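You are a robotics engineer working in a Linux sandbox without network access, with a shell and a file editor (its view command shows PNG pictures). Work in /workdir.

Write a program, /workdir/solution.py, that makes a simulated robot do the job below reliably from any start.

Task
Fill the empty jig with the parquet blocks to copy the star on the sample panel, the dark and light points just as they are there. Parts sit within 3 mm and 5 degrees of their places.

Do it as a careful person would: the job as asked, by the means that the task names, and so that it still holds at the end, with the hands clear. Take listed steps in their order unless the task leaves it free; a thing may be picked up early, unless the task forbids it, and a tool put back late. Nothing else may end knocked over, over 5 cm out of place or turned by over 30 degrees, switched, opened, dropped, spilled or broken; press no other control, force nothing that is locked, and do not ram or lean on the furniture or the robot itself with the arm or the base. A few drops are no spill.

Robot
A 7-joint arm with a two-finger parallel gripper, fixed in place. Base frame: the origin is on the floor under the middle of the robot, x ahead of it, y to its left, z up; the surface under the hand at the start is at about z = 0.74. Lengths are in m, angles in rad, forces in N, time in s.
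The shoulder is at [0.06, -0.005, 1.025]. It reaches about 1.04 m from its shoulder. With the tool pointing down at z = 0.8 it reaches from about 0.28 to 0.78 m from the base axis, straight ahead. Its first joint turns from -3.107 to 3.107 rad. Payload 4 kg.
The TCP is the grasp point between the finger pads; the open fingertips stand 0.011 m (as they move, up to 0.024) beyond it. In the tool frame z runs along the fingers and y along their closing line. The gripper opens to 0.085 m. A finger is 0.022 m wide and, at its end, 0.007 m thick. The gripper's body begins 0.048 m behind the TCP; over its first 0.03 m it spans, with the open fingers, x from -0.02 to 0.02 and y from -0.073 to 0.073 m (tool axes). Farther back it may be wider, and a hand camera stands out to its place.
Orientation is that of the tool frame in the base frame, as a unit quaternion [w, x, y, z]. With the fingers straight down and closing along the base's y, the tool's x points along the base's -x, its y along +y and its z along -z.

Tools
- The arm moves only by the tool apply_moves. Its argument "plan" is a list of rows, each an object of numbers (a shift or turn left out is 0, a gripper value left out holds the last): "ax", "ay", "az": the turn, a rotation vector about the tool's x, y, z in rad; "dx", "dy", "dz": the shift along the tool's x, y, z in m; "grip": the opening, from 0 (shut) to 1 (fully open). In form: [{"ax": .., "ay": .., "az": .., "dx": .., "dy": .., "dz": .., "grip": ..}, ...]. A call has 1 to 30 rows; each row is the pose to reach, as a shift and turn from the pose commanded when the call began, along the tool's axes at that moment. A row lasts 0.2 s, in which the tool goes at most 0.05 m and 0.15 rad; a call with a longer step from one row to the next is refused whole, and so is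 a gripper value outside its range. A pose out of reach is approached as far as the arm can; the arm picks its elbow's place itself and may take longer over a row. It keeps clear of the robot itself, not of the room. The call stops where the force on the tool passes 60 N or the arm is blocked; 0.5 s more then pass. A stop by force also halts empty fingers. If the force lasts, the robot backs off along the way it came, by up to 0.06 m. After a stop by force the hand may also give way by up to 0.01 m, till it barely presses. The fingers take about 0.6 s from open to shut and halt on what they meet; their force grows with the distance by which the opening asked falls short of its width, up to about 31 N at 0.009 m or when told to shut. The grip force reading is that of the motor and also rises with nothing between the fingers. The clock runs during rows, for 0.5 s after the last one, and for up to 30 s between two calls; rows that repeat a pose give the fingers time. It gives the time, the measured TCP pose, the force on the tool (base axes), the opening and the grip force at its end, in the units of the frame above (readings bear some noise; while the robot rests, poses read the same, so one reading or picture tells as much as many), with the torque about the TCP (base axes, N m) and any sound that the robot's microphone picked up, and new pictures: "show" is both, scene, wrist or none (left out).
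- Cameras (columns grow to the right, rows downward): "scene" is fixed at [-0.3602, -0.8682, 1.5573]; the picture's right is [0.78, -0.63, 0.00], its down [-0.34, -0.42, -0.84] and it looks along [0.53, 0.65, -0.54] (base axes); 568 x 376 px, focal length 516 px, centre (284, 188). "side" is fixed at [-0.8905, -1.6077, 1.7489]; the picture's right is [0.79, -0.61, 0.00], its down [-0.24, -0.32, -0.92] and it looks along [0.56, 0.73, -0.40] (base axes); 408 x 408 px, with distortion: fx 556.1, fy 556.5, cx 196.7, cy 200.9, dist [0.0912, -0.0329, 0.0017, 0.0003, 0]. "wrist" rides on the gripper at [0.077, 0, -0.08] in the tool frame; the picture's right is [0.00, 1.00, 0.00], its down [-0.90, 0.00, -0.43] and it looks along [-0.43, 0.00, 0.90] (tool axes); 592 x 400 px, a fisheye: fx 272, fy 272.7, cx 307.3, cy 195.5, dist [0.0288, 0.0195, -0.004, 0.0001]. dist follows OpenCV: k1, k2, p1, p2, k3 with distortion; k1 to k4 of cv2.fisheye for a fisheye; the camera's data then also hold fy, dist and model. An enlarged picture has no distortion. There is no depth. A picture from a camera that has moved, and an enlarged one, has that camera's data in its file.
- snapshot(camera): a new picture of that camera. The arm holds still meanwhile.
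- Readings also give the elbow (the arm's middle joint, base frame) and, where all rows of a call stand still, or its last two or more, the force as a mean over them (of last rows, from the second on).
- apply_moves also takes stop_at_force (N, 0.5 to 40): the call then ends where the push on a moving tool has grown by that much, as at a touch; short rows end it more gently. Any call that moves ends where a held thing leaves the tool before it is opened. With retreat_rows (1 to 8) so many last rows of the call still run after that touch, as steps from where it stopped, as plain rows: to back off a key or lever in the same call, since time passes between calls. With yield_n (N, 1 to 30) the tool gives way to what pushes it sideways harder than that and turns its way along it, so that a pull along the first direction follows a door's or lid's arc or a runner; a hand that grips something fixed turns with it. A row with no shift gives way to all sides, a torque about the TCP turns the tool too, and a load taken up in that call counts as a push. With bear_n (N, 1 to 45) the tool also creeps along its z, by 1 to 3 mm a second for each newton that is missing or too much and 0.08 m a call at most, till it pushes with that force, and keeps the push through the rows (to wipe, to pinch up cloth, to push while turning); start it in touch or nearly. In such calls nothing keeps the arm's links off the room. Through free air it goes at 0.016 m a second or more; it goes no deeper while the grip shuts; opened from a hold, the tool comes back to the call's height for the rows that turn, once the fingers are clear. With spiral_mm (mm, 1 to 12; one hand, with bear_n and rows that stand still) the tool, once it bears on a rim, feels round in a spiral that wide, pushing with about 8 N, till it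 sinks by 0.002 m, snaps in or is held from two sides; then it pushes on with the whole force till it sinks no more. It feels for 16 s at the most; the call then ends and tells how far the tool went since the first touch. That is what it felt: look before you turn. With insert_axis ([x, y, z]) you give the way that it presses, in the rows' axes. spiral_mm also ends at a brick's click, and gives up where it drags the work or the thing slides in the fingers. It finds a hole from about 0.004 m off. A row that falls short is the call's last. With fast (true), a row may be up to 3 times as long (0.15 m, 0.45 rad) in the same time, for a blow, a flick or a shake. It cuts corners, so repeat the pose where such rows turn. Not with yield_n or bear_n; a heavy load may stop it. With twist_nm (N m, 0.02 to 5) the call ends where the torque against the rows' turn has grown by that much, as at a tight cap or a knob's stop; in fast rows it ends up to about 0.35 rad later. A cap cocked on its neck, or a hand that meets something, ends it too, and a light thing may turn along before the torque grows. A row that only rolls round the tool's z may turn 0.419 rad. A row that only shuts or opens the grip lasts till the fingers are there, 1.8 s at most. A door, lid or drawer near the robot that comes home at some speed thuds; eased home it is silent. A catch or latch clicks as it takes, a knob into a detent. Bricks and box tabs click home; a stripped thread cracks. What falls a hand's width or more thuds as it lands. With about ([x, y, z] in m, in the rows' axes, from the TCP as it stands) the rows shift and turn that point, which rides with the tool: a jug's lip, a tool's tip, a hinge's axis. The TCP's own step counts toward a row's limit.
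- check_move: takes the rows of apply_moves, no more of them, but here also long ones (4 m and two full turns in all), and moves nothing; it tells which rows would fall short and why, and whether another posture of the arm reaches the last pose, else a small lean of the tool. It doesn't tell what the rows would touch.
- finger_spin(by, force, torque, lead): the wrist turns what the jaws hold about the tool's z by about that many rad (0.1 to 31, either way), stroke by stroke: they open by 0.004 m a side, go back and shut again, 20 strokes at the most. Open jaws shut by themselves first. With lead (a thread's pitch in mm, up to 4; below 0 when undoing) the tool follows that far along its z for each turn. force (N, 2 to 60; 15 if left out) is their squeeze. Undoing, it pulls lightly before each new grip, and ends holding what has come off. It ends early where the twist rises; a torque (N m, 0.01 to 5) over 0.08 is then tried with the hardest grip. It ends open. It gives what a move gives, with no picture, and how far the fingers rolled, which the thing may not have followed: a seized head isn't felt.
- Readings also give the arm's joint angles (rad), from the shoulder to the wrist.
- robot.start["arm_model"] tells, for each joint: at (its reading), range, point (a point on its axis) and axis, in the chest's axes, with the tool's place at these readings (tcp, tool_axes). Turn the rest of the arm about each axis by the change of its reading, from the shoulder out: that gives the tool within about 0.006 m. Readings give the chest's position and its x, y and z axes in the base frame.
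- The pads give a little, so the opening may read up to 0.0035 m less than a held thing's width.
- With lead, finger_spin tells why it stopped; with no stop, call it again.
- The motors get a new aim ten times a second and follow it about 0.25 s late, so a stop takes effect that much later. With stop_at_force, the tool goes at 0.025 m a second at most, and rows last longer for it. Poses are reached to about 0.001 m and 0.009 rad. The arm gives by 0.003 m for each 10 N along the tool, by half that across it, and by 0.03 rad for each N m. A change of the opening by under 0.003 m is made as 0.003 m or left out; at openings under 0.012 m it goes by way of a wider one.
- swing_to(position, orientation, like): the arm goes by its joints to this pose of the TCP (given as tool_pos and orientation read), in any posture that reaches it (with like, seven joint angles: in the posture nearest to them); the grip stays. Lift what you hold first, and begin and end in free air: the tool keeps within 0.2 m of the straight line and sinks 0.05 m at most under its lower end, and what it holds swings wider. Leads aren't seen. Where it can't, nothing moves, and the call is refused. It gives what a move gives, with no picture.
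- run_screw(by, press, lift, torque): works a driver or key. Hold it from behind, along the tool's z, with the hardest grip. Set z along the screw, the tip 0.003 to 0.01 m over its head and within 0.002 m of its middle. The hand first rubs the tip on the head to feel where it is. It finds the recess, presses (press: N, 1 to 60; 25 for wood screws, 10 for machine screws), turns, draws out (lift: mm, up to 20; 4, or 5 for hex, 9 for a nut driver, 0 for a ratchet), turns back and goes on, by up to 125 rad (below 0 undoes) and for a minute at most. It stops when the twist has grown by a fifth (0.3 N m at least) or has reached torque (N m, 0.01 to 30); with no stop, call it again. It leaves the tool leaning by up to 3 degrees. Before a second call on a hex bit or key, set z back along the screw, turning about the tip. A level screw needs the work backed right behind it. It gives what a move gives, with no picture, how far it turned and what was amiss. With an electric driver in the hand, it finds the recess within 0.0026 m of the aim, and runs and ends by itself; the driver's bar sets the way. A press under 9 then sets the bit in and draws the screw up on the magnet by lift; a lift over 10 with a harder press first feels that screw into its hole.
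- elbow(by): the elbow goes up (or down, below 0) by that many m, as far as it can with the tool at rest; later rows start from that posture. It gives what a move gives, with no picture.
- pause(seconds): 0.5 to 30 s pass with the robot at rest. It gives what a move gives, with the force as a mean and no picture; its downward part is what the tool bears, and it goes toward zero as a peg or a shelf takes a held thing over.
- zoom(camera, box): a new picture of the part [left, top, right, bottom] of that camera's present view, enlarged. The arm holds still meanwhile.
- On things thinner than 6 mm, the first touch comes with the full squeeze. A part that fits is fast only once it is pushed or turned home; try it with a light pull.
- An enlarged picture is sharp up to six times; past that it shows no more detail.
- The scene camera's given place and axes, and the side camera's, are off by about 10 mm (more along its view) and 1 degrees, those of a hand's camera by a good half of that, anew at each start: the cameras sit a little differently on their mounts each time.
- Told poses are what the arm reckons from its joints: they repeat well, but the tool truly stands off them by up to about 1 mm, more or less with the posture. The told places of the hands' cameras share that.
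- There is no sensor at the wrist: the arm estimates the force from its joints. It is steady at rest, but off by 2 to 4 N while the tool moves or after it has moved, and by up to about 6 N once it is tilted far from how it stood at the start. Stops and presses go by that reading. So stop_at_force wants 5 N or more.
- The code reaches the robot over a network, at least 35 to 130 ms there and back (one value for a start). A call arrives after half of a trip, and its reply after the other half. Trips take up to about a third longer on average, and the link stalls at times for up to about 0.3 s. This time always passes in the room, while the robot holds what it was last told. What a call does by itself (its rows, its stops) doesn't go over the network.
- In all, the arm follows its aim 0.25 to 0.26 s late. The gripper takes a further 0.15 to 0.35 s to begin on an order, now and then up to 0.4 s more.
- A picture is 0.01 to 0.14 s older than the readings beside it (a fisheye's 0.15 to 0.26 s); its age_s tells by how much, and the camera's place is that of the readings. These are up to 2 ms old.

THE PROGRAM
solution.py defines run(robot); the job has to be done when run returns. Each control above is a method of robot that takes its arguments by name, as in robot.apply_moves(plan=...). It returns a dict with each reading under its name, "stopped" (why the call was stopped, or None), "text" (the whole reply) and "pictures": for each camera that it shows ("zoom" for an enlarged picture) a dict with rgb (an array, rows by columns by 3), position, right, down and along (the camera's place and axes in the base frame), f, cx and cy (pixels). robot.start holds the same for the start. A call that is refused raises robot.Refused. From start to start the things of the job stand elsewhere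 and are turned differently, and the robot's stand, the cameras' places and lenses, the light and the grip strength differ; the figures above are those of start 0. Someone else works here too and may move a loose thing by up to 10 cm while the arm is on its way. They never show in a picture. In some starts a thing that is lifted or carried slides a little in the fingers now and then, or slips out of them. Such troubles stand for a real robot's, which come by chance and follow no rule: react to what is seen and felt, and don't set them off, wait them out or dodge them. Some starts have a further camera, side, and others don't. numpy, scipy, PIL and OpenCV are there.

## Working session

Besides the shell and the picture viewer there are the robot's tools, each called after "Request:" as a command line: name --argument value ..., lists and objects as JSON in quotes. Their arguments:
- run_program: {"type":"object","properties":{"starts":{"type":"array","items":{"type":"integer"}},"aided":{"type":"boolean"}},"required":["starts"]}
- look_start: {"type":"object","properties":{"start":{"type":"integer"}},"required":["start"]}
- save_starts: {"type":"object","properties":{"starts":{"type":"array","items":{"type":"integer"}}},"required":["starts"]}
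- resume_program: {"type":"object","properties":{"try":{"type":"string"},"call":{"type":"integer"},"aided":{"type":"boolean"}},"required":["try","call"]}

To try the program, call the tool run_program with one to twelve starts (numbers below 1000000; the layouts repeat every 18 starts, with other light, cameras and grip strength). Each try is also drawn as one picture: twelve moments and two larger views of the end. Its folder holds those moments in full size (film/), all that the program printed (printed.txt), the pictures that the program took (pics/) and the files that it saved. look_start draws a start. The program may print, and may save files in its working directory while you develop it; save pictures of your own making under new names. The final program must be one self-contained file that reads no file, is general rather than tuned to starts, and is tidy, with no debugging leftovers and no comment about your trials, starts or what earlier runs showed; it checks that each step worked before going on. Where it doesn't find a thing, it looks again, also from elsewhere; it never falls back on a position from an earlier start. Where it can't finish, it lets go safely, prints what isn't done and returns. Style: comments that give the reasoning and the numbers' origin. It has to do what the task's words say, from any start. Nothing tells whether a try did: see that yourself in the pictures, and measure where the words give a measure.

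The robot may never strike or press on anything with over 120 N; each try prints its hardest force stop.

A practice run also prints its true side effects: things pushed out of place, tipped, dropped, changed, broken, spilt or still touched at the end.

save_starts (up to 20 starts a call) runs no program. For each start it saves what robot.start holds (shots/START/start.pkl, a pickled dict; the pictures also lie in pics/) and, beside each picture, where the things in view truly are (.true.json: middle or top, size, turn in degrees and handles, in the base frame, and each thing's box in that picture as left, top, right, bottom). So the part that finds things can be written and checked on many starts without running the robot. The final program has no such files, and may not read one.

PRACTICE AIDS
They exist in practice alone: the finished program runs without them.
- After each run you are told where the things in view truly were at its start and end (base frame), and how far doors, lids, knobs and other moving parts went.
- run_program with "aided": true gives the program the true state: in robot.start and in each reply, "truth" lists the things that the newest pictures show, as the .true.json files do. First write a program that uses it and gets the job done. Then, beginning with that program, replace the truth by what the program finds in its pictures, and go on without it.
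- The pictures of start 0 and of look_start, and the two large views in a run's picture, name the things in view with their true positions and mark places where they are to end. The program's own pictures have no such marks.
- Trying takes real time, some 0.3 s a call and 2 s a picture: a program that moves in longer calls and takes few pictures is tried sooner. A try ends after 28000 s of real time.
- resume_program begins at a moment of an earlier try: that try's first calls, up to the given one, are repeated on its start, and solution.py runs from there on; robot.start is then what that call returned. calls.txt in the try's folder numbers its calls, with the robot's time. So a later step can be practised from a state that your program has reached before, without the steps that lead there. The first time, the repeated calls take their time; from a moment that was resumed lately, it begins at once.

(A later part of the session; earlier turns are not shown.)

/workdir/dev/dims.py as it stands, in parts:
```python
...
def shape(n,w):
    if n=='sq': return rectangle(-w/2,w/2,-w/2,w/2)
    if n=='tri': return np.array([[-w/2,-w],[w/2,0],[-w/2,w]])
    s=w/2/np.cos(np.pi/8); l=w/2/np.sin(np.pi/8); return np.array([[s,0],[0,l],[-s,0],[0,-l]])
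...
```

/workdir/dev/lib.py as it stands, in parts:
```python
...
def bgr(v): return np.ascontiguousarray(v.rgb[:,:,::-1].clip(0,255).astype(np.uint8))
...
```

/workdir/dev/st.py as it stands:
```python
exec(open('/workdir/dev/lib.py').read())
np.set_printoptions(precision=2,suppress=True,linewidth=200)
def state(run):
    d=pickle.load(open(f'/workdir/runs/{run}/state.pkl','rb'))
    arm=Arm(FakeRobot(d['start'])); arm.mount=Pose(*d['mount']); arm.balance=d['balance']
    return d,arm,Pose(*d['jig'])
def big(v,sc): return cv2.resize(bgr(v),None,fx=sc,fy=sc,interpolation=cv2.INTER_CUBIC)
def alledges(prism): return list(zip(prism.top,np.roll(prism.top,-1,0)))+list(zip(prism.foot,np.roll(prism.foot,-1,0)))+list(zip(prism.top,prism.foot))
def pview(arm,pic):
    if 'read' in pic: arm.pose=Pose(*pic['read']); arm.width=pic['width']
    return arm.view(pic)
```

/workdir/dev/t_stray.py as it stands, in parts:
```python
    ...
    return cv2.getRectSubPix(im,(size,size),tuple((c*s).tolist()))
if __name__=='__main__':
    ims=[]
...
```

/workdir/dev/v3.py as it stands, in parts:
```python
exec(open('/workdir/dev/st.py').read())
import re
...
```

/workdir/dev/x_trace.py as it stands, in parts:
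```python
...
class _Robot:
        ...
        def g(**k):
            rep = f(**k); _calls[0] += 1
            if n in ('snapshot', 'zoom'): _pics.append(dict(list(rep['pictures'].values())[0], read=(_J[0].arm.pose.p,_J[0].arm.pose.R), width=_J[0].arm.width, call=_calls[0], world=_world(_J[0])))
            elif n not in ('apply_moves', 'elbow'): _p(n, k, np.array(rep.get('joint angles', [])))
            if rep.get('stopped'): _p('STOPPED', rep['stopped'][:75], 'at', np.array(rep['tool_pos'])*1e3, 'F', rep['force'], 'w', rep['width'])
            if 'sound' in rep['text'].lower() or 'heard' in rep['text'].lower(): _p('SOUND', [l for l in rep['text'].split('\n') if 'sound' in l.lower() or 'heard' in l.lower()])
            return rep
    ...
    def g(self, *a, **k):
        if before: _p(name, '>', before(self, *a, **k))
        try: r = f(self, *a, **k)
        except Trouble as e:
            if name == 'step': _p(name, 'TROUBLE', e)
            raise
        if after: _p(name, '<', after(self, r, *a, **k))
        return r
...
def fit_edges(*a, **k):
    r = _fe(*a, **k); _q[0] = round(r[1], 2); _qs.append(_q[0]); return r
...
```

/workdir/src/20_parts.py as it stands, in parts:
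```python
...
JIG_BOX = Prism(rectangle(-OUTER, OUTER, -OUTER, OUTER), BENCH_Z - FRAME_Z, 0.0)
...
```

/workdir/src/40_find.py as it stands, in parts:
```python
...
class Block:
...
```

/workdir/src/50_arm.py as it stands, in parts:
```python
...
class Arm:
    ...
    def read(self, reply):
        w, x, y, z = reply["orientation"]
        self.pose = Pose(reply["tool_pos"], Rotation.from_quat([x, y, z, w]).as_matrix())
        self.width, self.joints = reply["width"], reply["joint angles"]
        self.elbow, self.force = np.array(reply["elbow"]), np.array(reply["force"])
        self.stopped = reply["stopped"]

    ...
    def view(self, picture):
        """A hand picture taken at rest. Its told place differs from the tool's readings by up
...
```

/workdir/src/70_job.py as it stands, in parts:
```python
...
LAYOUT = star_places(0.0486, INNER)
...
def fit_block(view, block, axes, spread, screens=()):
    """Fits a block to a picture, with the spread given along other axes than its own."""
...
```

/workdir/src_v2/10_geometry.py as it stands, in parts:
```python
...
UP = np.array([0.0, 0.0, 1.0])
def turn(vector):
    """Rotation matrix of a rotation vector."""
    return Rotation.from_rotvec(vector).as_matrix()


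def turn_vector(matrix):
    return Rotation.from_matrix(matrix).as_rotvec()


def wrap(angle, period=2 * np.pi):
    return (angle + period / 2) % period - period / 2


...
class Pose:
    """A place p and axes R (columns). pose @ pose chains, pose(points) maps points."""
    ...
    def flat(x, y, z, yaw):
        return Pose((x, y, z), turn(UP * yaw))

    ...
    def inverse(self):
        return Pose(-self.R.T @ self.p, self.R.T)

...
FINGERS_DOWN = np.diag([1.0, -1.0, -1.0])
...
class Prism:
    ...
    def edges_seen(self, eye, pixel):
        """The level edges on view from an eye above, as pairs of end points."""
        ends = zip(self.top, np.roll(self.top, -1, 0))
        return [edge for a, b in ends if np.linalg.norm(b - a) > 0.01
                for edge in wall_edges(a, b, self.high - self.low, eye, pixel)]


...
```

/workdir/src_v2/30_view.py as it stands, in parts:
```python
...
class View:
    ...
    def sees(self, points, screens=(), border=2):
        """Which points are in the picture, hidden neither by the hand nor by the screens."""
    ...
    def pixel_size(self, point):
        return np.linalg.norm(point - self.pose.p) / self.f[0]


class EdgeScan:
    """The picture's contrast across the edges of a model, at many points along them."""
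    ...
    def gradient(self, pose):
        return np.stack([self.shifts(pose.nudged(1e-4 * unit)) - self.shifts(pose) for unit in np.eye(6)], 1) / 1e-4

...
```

```bash
cd /workdir && cat > dev/t_trace.py <<'EOF'
exec(open('/workdir/dev/st.py').read())
TH=float(sys.argv[1])
def trace_top(view, block):
    edges = block.shape.edges_seen(UP, 1.0)
    pose = block.pose
    for reach in (0.005, 0.0015):
        scan = EdgeScan(view, pose, edges, reach, trim=0.009)
        if len(scan.points) < 12: return pose, 0.0
        s=scan.slope
        peak=np.zeros(s.shape,bool); peak[:,1:-1]=(s[:,1:-1]>=s[:,:-2])&(s[:,1:-1]>s[:,2:])
        peak&=scan.strength>TH
        ok=peak.any(1); idx=s.shape[1]-1-peak[:,::-1].argmax(1)
        found=scan.offsets[idx][ok]; g=scan.gradient(pose)[ok][:,[0,1,5]]
        px=view.pixel_size(pose.p)
        x=np.zeros(3)
        for sc in (3.0,0.6):
            x=least_squares(lambda x:np.r_[g@x-found,x/(0.005,0.005,0.1)],x,loss='cauchy',f_scale=sc,x_scale=(1e-3,1e-3,0.03)).x
        pose=pose@Pose.flat(x[0],x[1],0,x[2])
    return pose,float((np.abs(g@x-found)*px<0.0006).sum()/len(ok))
def inspections(d,arm,jig):
    for n,p in enumerate(d['pics']):
        if p.get('dist') is not None or p['world']['held'] or not any(l for k,l in p['world']['laid']): continue
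        v=pview(arm,p)
        if v.sees(jig(JIG_BOX.top*0.8)).all() and v.pose.p[2]>0.98: yield n,p,v
if __name__=='__main__':
  for run in sys.argv[2:]:
    d,arm,jig=state(run); rows={}
    for n,p,v in inspections(d,arm,jig):
        L=[(i,Block(k,jig@Pose(*l))) for i,(k,l) in enumerate(p['world']['laid']) if l]
        J,q=fit_edges(v,jig_edges,jig,(0.003,0.003,0.002,0.005,0.005,0.012),[b.solid for i,b in L],0.002)
        for i,b in L:
            pose,q=trace_top(v,Block(b.kind,J@jig.inverse()@b.pose)); pose=J.inverse()@pose
            rows.setdefault(i,[]).append((n,*((pose.p-LAYOUT[i][1].p)[:2]*1e3),np.degrees(wrap(pose.yaw-LAYOUT[i][1].yaw,b.shape.period)),q))
    print(run)
    for i,r in sorted(rows.items()):
        r=np.array(r); dd=np.linalg.norm(np.diff(r[:,1:3],axis=0),axis=1)
        print(i,d['slots'][i][0][0],'minq %.2f'%r[:,4].min(),'first',r[0,1:4].round(1),'last',r[-1,1:4].round(1),'steps',' '.join(f'{x:.1f}' for x in dd))
EOF
python3 dev/t_trace.py 0.7 014_start25 014_start24
```

```text
014_start25
0 s minq 0.90 first [-0.2 -0.2  0. ] last [-0.4 -0.3  0. ] steps 0.2 0.2 0.2 0.1 0.1 0.3 0.0 0.1 0.1 0.0 0.3 0.0 0.0 0.0 0.3 0.1 0.0 0.1 0.2 0.0 0.0 0.0 0.0 0.3 0.1 0.2 0.0 0.2 0.0 0.1 0.4 0.0 0.2 0.1 0.2 0.0 0.2
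1 s minq 0.98 first [ 0.1 -0.1  0.1] last [ 0.3 -0.2 -0.1] steps 0.0 0.4 0.4 0.0 0.3 0.0 0.0 0.1 0.3 0.3 0.0 0.0 0.2 0.0 0.0 0.0 0.0 0.1 0.1 0.2 0.0 0.1 0.0 0.1 0.1 0.0 0.1 0.1 0.1 0.0 0.1
2 s minq 0.78 first [ 0.4  0.3 -0.5] last [ 0.1  0.5 -0.3] steps 0.2 0.2 0.1 0.4 0.0 0.2 0.1 0.1 0.4 0.1 0.0 0.1 0.3 0.1 0.2 0.1 0.3 0.0 0.0 0.1 0.0 0.2 0.1 0.2 0.0 0.4 0.1 0.1 0.2 0.0 0.1 0.0 0.1 0.1 0.3
3 s minq 0.75 first [-0.5  0.4  0. ] last [-0.3  0.3  0.1] steps 0.0 0.1 0.1 0.1 0.1 0.0 0.1 0.1 0.0 0.2 0.0 0.2 0.0 0.1 0.2 0.3 0.0 0.2 0.0 0.0 0.0 0.1 0.2 0.0 0.2 0.0 0.2 0.1 0.0 0.3 0.0 0.2 0.1 0.3 0.1 0.1
4 t minq 0.72 first [-0.4  0.1  0.2] last [-0.2 -0.2 -0.1] steps 0.0 0.1 0.0 0.4 0.4 0.0 0.0 0.0 0.0 0.0 0.1 0.6 0.9 0.1 0.2 0.0 0.1 0.4 0.4 0.3 0.5 0.4 0.0 0.4 0.0 0.0 0.4 0.0 0.3 0.1 0.4 0.1 0.4
5 t minq 0.72 first [-0.7 -0.3 -0. ] last [-1.1 -0.3  0. ] steps 0.5 0.4 0.2 0.2 0.2 0.0 0.6 0.0 0.4 0.5 0.0 0.6 0.0 0.0 0.0 0.5 0.2 0.0 0.0 0.2 0.0 0.0 0.0 0.0 0.2 0.0 0.2 0.0 0.2 0.1 0.2 0.2 0.0 0.2 0.1 0.3 0.0 0.2
6 t minq 0.72 first [ 0.1 -0.9 -0. ] last [ 0.4 -0.9 -0.2] steps 0.5 0.6 0.5 0.6 0.6 0.6 0.0 0.9 0.0 0.7 0.7 0.0 0.8 0.0 0.0 0.0 0.9 0.7 0.0 0.0 0.2 0.1 0.0 0.0 0.0 0.2 0.1 0.3 0.0 0.2 0.0 0.1 0.2 0.0 0.3 0.0 0.2 0.1 0.2
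7 t minq 0.41 first [ 0.7 -0.5 -3.1] last [ 2.  -0.6 -3.3] steps 1.2 0.0 0.1 0.3 0.6 0.2 0.2 0.2 0.7 0.0 0.2 0.0 0.1 0.1 0.1 1.6 1.4 0.3 0.1 1.6 1.4 0.0 0.2 0.0 0.2 1.4 1.7 0.0 1.7
8 d minq 0.68 first [ 0.   0.5 -0.5] last [ 1.4 -0.6  0.3] steps 1.8 1.0 0.1 1.0 0.0 0.5 1.0 0.1 1.1 0.5 1.0 0.1 0.9
9 d minq 0.75 first [ 2.1 -2.   0.6] last [-1.2 -0.7 -0.3] steps 2.4 0.5 0.1 0.0 0.2 0.9 0.1 0.6 1.2 0.4 0.1 1.9 0.0 0.0 0.2 0.1 0.3 0.1 0.3 0.2 1.8 0.5 0.0 0.5 0.1 0.6 0.0 0.3
10 d minq 0.87 first [1.6 0.7 0.2] last [ 0.7 -0.1  0.1] steps 0.3 0.3 0.0 0.0 1.0 0.9 0.0 0.0 0.1 0.3 0.1 0.3 0.0 0.3 0.1 0.1 0.4 0.0 0.4 1.0 0.2 0.3 0.4
11 d minq 0.75 first [ 0.7  0.8 -0.1] last [ 0.6  1.2 -0.9] steps 0.0 0.9 0.1 0.1 0.1 0.1 0.9 0.4 0.4 0.0 0.5 0.0 0.0 0.5 0.1 0.3 0.1 0.5 0.0 0.4
12 l minq 1.00 first [-1.2 -0.   0.2] last [-1.2 -0.3  0.2] steps 0.3 0.1 0.0 0.3 0.0 0.0 0.0 0.0 0.3 0.0 0.3 0.0 0.3 0.0 0.0 0.3 0.0 0.2 0.0 0.3 0.0 0.2
13 l minq 1.00 first [-0.4  0.  -0. ] last [-0.1 -0.2 -0.1] steps 0.1 0.1 0.1 0.1 0.4 0.0 0.3 0.0 0.4 0.1 0.2 0.5 0.1 0.3 0.2 0.5 0.1 0.5
14 l minq 0.75 first [-0.   2.4 -1.2] last [-0.2 -1.   0.2] steps 1.6 2.0 0.0 0.6 0.2 0.1 0.1 0.3 0.1 0.1 0.0 0.0 0.3 0.0 0.3 0.0 0.3 0.0 0.0 0.3 0.0 0.3 0.1 0.3 0.0 0.3
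15 l minq 0.80 first [-1.3  0.1 -1. ] last [ 0.1  0.1 -0.6] steps 1.6 0.1 0.5 0.0 0.0 0.0 0.0 1.8 0.1 0.7 0.0 0.7 0.1 0.1 0.6 0.0 0.6 0.1 0.6 0.1 0.7
014_start24
0 s minq 0.99 first [-0.2 -0.2 -0. ] last [-0.3 -0.3 -0. ] steps 0.1 0.0 0.2 0.2 0.1 0.4 0.0 0.2 0.2 0.1 0.3 0.2 0.0 0.1 0.0 0.0 0.0 0.2 0.1 0.1 0.2 0.1 0.1
1 s minq 1.00 first [ 0.4 -0.3 -0.2] last [ 0.4 -0.3 -0. ] steps 0.3 0.4 0.0 0.3 0.3 0.0 0.2 0.3 0.1 0.0 0.0 0.0 0.0 0.3 0.3 0.1 0.4 0.1 0.2
2 s minq 0.80 first [0.4 0.3 0.1] last [0.3 0.4 0.1] steps 0.2 0.1 0.3 0.2 0.1 0.1 0.1 0.1 0.1 0.2 0.2 0.2 0.3 0.0 0.2 0.3 0.1 0.2 0.2 0.1 0.1 0.1 0.1 0.1 0.2 0.6 0.1 0.1 0.1 0.3
3 s minq 0.85 first [-0.2  0.3  0.1] last [-0.3  0.4  0.2] steps 0.1 0.2 0.3 0.2 0.0 0.1 0.1 0.0 0.1 0.1 0.0 0.0 0.1 0.0 0.0 0.1 0.2 0.1 0.1 0.1 0.1
4 t minq 0.79 first [-0.2  1.2  0.1] last [-0.5  0.6  0.1] steps 0.1 0.0 0.3 0.1 0.5 0.2 0.1 0.0 0.0 0.2 0.2 0.0 0.2 0.2 0.0 0.1 0.0 0.0 0.0 0.5 0.2 0.0 0.1 0.2 0.4
5 t minq 0.72 first [-0.1 -0.5  0.1] last [ 1.  -0.3  0. ] steps 0.0 0.2 0.2 0.2 0.5 0.9 0.5 0.1 0.5 0.4 0.3 0.7 0.0 1.9 0.5 0.5 0.5 0.3 0.1 0.0 0.1 0.0 0.2 0.2 0.2 0.0 0.2 0.0 0.1
6 t minq 0.72 first [ 0.2  0.8 -0.2] last [0.5 0.9 0.1] steps 0.5 0.0 0.7 0.8 0.7 0.0 0.3 0.0 0.3 0.4 0.2 0.2 0.2 0.1 0.3 0.5 0.0 0.1 0.1 0.1 0.1 0.5 0.5 0.0 0.4 0.0 0.2
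7 t minq 0.38 first [-0.7  0.5  0.1] last [1.2 0.6 0.5] steps 0.5 0.6 1.1 0.0 0.1 1.2 0.1 1.1 0.0 0.1 0.3 0.0 0.1 0.2 0.0 0.1 0.1 0.1 0.1 0.0 0.0 0.0 1.2 2.7 0.1 1.5 0.2 1.5
8 d minq 0.80 first [-0.2 -0.1  0.9] last [-1.4 -0.4  0.7] steps 0.1 0.1 0.2 0.3 1.1
9 d minq 0.82 first [0.8 0.4 1.4] last [-0.1  1.   0. ] steps 0.4 0.8 0.0 0.3 0.3 0.2 0.0 0.0 0.2 0.2 0.1 0.0 0.7 0.0 0.3
10 d minq 0.74 first [-0.4 -0.  -0.1] last [-0.9  0.5  0.7] steps 0.4 0.0 0.0 0.0 0.1 0.0 0.3 0.9 0.4 0.4 0.2 0.5
11 d minq 0.93 first [-0.2  0.3 -1.1] last [ 0.3  1.1 -0.1] steps 0.3 0.0 0.3 0.3 0.1 0.3 0.2 0.0 0.1 0.0 0.0 0.1 0.3 0.8 0.3 0.4 0.5 0.2
12 l minq 0.96 first [-0.1 -1.9  1.3] last [-0.2 -1.1  0.5] steps 0.1 1.1 0.1 0.1 0.1 0.2 0.2 0.0 0.2 0.1 0.3
13 l minq 0.75 first [ 2.8 -0.3  1.1] last [ 1.5 -0.   1.1] steps 0.8 0.5 0.5 0.1 0.6 0.6 0.1 0.1 0.1 0.0 0.2 0.7 0.6 0.1 0.3 0.0 0.8
14 l minq 0.87 first [-0.3  2.8 -0.4] last [-0.3  1.5 -0.5] steps 1.2 0.5 0.3 0.5
15 l minq 0.77 first [-0.3  0.6  0.1] last [-1.2  0.6  0.3] steps 0.9
```

```bash
cd /workdir && cat > dev/t_held3.py <<'EOF'
exec(open('/workdir/dev/st.py').read())
def nominal(h):
    # centred and squared between the pads
    return h
for run in sys.argv[1:]:
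    d,arm,jig=state(run); out=[]
    for n,p in enumerate(d['pics']):
        w=p['world']
        if p.get('dist') is not None or not w['held']: continue
        v=pview(arm,p); k,hp,hR=w['held']; h=Pose(hp,hR)
        if d['pics'][n-1].get('dist') is None or (d['pics'][n-2]['world']['held'] and d['pics'][n-2].get('dist') is None): continue
        per=np.pi/8; h=Pose((hp[0],0,hp[2]),turn(UP*round(h.yaw/per)*per)@FINGERS_DOWN)
        b=Block(k,v.tool@h); r=[]
        for sp in ((0.003,0.0008,0.003,0.01,0.05,0.015),(0.012,0.0008,0.012,0.01,0.35,0.015)):
            s,q=fit_block(v,b,v.tool.R,sp); dd=v.tool.inverse()@s.pose
            r.append(np.r_[(dd.p-h.p)*1e3,turn_vector(dd.R@h.R.T)*1e3,q])
        flag='*' if np.abs(r[0][:3]-r[1][:3]).max()>0.5 or r[1][6]<0.9 else ''
        out.append(r[1])
        if flag: print(run,n+1,k,r[0],r[1])
    out=np.array(out); print(run,len(out),'median',np.median(out,0),'mad',1.5*np.median(np.abs(out-np.median(out,0)),0))
EOF
python3 dev/t_held3.py 014_start22 014_start23 014_start24 014_start25 012_start0 012_start3
```

```text
014_start22 15 square [ 0.02  0.02  0.31 -0.33 -3.92  3.75  1.  ] [  12.33   -0.28    7.05    0.27 -359.82    1.04    0.48]
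014_start22 19 square [ 0.19  0.03  4.91 -0.55 17.63 -1.1   1.  ] [  4.85   0.03  -4.63  -0.46 -21.59  -1.86   0.75]
014_start22 89 light [ 0.39 -0.03 -0.38 -1.5  -0.83  0.41  0.93] [  12.23    1.6   -10.03    0.05 -115.96  -16.67    0.7 ]
014_start22 112 dark [ 0.18 -0.04 -0.03  5.48 -6.77 -0.    0.99] [  9.09  -0.25   1.15   2.27 -45.21  -5.86   0.74]
014_start22 126 dark [-0.78  0.    0.18  0.05  9.19  1.96  0.98] [  11.46    1.38   -9.24    0.67 -118.33  -18.23    0.7 ]
014_start22 16 median [ 0.43 -0.   -0.43  0.47 -2.96 -2.47  0.99] mad [ 0.93  0.26  0.71  1.89 17.91  5.18  0.02]
014_start23 29 square [ 0.43 -0.03 -0.04  0.4  -8.57 -1.72  0.99] [  12.51    0.33    1.39   -0.35 -339.71    0.81    0.44]
014_start23 41 triangle [ 3.18 -0.73  1.09 -1.61 -0.85 -0.89  0.98] [-0.6   0.46  6.14 -5.   14.64  0.53  0.96]
014_start23 84 light [  0.26   0.04  -0.56  -1.63 -11.65  -2.46   1.  ] [  10.92   -1.4    -8.2     0.16 -163.23   20.95    0.72]
014_start23 92 light [ 1.43  0.01 -0.6   2.17 -5.67 -2.75  1.  ] [  11.65   -1.16   -7.21    0.01 -188.22   23.84    0.73]
014_start23 104 dark [ 0.33 -0.05 -0.54  2.34  2.42  2.67  1.  ] [   9.91    0.92   -6.91    0.2  -178.8   -23.85    0.78]
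014_start23 16 median [ 0.3  -0.02 -0.45  0.72  2.39 -1.34  1.  ] mad [ 0.4   0.27  0.55  3.42 13.08  4.06  0.01]
014_start24 44 square [ 0.18  0.09  0.07  3.64 10.13 -4.42  1.  ] [ -3.87   0.26  -7.66  -0.71 -77.04   3.35   0.19]
014_start24 60 dark [ 0.4   0.01  0.14  2.31 -1.09 -2.51  1.  ] [  12.02    1.38   -8.24    0.61 -128.15  -21.76    0.66]
014_start24 109 light [ 0.21  0.15  4.87  2.11  1.1  -6.15  0.95] [  7.52  -0.95  -1.81   2.18 -39.91  -4.97   0.57]
014_start24 16 median [ 0.17  0.05 -0.37  1.03 -2.16 -2.87  1.  ] mad [ 0.48  0.2   0.71  4.09 11.6   3.57  0.  ]
014_start25 23 square [ 0.29  0.24 -0.47 -0.32  8.55 -1.91  1.  ] [  10.06    0.02   -4.27   -0.36 -213.26   -1.03    0.64]
014_start25 31 square [ 0.24  0.22 -0.2  -1.93 -7.95 -0.18  1.  ] [  11.55    0.24    7.     -0.23 -336.57    1.88    0.48]
014_start25 71 dark [ 0.02  0.19 -0.7   2.33 14.12 -1.05  1.  ] [ 11.78  -1.28 -10.35  -1.39 -92.79  12.83   0.72]
014_start25 76 light [ 0.08  0.24 -0.55 -0.9  -4.87 -3.95  0.96] [  11.66    1.61   -9.27    0.64 -123.86  -18.22    0.69]
014_start25 93 light [ 0.45  0.45 -0.32 -4.76 -1.05 -4.74  1.  ] [  11.63   -1.26   -9.73   -1.97 -132.97   20.32    0.8 ]
014_start25 16 median [ 0.34  0.26 -0.63 -0.29 -4.19 -0.3   0.99] mad [ 0.33  0.2   0.42  2.4  18.12  3.17  0.01]
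012_start0 19 triangle [ -0.02   0.56   0.18  -3.77 -17.71  -3.55   1.  ] [  5.05  -0.69  -5.83   0.7  -44.39  -8.14   0.91]
012_start0 27 square [-0.22  0.31  0.37  4.26 -1.45 -0.52  1.  ] [ 9.56  0.3   0.24 -0.57  1.14 -0.25  0.71]
012_start0 35 square [-0.18 -0.38  4.33  2.67 14.48  1.57  0.89] [-0.26  0.37  4.46  1.53 13.1   0.91  1.  ]
012_start0 57 square [ 0.49  0.32  0.22 -3.83 -8.05 -4.55  1.  ] [  12.85    0.      3.22   -0.   -360.11    2.79    0.5 ]
012_start0 73 light [-0.16  0.29 -0.36 -4.41 11.05  6.7   0.9 ] [  10.65    0.74   -4.66    1.07 -180.26  -13.29    0.51]
012_start0 85 dark [ 0.02  0.46  0.13  2.39 -0.92 -4.24  0.95] [ 11.35  -1.24 -11.36  -5.32 -43.85   2.1    0.74]
012_start0 90 dark [-0.59  0.29 -0.13  6.26 15.3  -3.    1.  ] [ 10.71  -0.48  -9.3    0.55 -73.95  -4.55   0.68]
012_start0 96 dark [-0.34  0.4  -0.09 -2.97 13.96  3.39  1.  ] [  11.92    0.52   -5.35   -1.78 -148.     -0.12    0.52]
012_start0 102 light [ 0.35  0.35  0.   -1.68 -5.33  0.61  1.  ] [  10.95    0.77   -4.35    1.3  -195.1   -21.24    0.63]
012_start0 17 median [ 0.6   0.32 -0.21  1.03 -7.96 -0.01  0.91] mad [ 1.88  0.31  3.9   1.39 36.43  3.68  0.13]
012_start3 35 square [-0.48  0.09  0.24 -4.77 -5.47 -4.57  1.  ] [  11.76   -0.12   -1.88    0.08 -358.72  -11.29    0.36]
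012_start3 68 dark [-0.06  0.09 -0.2   3.14  1.82 -4.65  1.  ] [  10.36   -0.76   -5.94   -0.03 -181.14   20.03    0.65]
012_start3 73 light [-0.04 -0.03 -0.02 -1.18 -7.96  3.25  1.  ] [  10.22   -0.95   -6.39    0.25 -152.81   15.99    0.72]
012_start3 83 dark [ 0.31  0.27  0.59  5.4   6.23 -5.96  1.  ] [ 11.6   -1.73  -9.39   1.3  -91.86   5.6    0.69]
012_start3 100 dark [-0.22  0.26 -0.16 -4.59 11.47  4.13  0.99] [ 10.03   1.2   -9.41   1.44 -79.47  -6.52   0.82]
012_start3 16 median [ 0.33  0.   -0.29  0.16 -1.95  1.58  0.99] mad [ 0.95  0.29  0.65  2.17 23.87  7.7   0.02]
```

```bash
cd /workdir && cat > dev/v4.py <<'EOF'
exec(open('/workdir/dev/st.py').read())
d,arm,jig=state('014_start24')
S=lambda w:[(k[0],*np.round(jig.inverse()(p)[:2]*1e3).astype(int).tolist()) for k,p,R in w['loose']]
for n in (95,96,97,100,104,105): print(n,S(d['pics'][n]['world']))
V=[pview(arm,d['pics'][n]) for n in (96,97,98,99)]
cv2.imwrite('tmp.png',np.vstack([np.hstack([bgr(v) for v in V[:2]]),np.hstack([bgr(v) for v in V[2:]])]))
EOF
python3 dev/v4.py; sed 's/inspect < .* minq/inspect minq/' runs/014_start24/trace.txt | awk -F'[][|]' '$2>=444 && $2<=490' | cut -c1-160
```

```text
95 [('t', -33, 360), ('t', -91, -92), ('l', -123, -312), ('t', 91, 92)]
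96 [('t', -33, 360), ('t', -91, -92), ('l', -123, -312), ('t', 91, 92)]
97 [('t', -33, 360), ('t', -91, -92), ('l', -123, -312), ('t', 91, 92)]
100 [('t', -33, 360), ('t', -91, -92), ('l', -123, -312), ('t', 91, 92)]
104 [('t', -33, 360), ('t', -91, -92), ('l', -123, -312), ('t', 91, 92)]
105 [('l', -122, -312), ('l', -28, 355), ('t', -91, -92), ('t', 91, 92)]
[444|p93] measure_jig < q0.97 [ 0.14 -0.27 -0.29 -2.02 -0.96 -0.04]
[444|p93] inspect minq 0.78 err 0.40
[446|p94] look_again < dark@[-81.51 246.29] -> 0.3 n=5
[446|p94] take > dark@[-81.75 246.39] c0.00 upTrue st[ 0.66  0.05  0.78 -0.33  0.   -0.  ] open52
[447|p94] settle < True miss [0.41 0.3  0.12] F[-1.1 -1.7  1.1]
[450|p94] take < w35.9 held [ 0.47  0.25 14.9 ] y-157.21 t0.00
[450|p94] lay > slot 8 dark
[452|p95] measure_jig < q0.97 [ 0.22  0.66 -2.24  0.87  2.42  1.11]
[453|p96] measure_held < True q0.99 [ 0.4   0.05 14.52] y-157.46 t0.00 w35.9
[455|p96] settle < True miss [ 0.07 -0.29  0.09] F[-1.7 -0.4  0.9]
[457|p97] measure_held < True q1.0 [ 0.02  0.05 14.84] y-157.43 t0.00 w35.9
[460|p97] insert < True aim [-0.12  0.03] F[0.2 3.1 0.7]
[460|p97] lay < True [-0.38 -0.32] 1.03
[460|p97] hunt > 0 ['light'] [121.8  149.94]
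[467|p100] find_stray < 0.59 light@[163.3   48.28] z749.4 t83.9
[467|p100] hunt < ['light'] n=4
[467|p100] hunt > 1 ['light'] [121.8  149.94]
[481|p105] hunt < [] n=4
[483|p106] measure_jig < q0.99 [-0.19  0.11  0.41 -0.32 -0.23  1.01]
[483|p106] inspect minq 0.81 err 0.47
[485|p107] look_again < light@[-122.2  -312.35] -> 0.6 n=4
[485|p107] take > light@[-122.71 -312.03] c0.00 upTrue st[ 0.24 -0.31  0.78 -1.11  0.   -0.  ] open52
[487|p107] settle < True miss [ 0.47  0.65 -0.68] F[0.5 1.6 0.5]
[490|p107] take < w35.9 held [ 0.3   0.17 15.3 ] y-157.78 t0.11
[490|p107] lay > slot 14 lightTraceback (most recent call last):
  File "/workdir/dev/v4.py", line 6, in <module>
    cv2.imwrite('tmp.png',np.vstack([np.hstack([bgr(v) for v in V[:2]]),np.hstack([bgr(v) for v in V[2:]])]))
                                     ~~~~~~~~~^^^^^^^^^^^^^^^^^^^^^^^^^
    return _nx.concatenate(arrs, 1, dtype=dtype, casting=casting)
           ~~~~~~~~~~~~~~~^^^^^^^^^^^^^^^^^^^^^^^^^^^^^^^^^^^^^^^
ValueError: all the input array dimensions except for the concatenation axis must match exactly, but along dimension 0, the array at index 0 has size 592 and the array at index 1 has size 400
```

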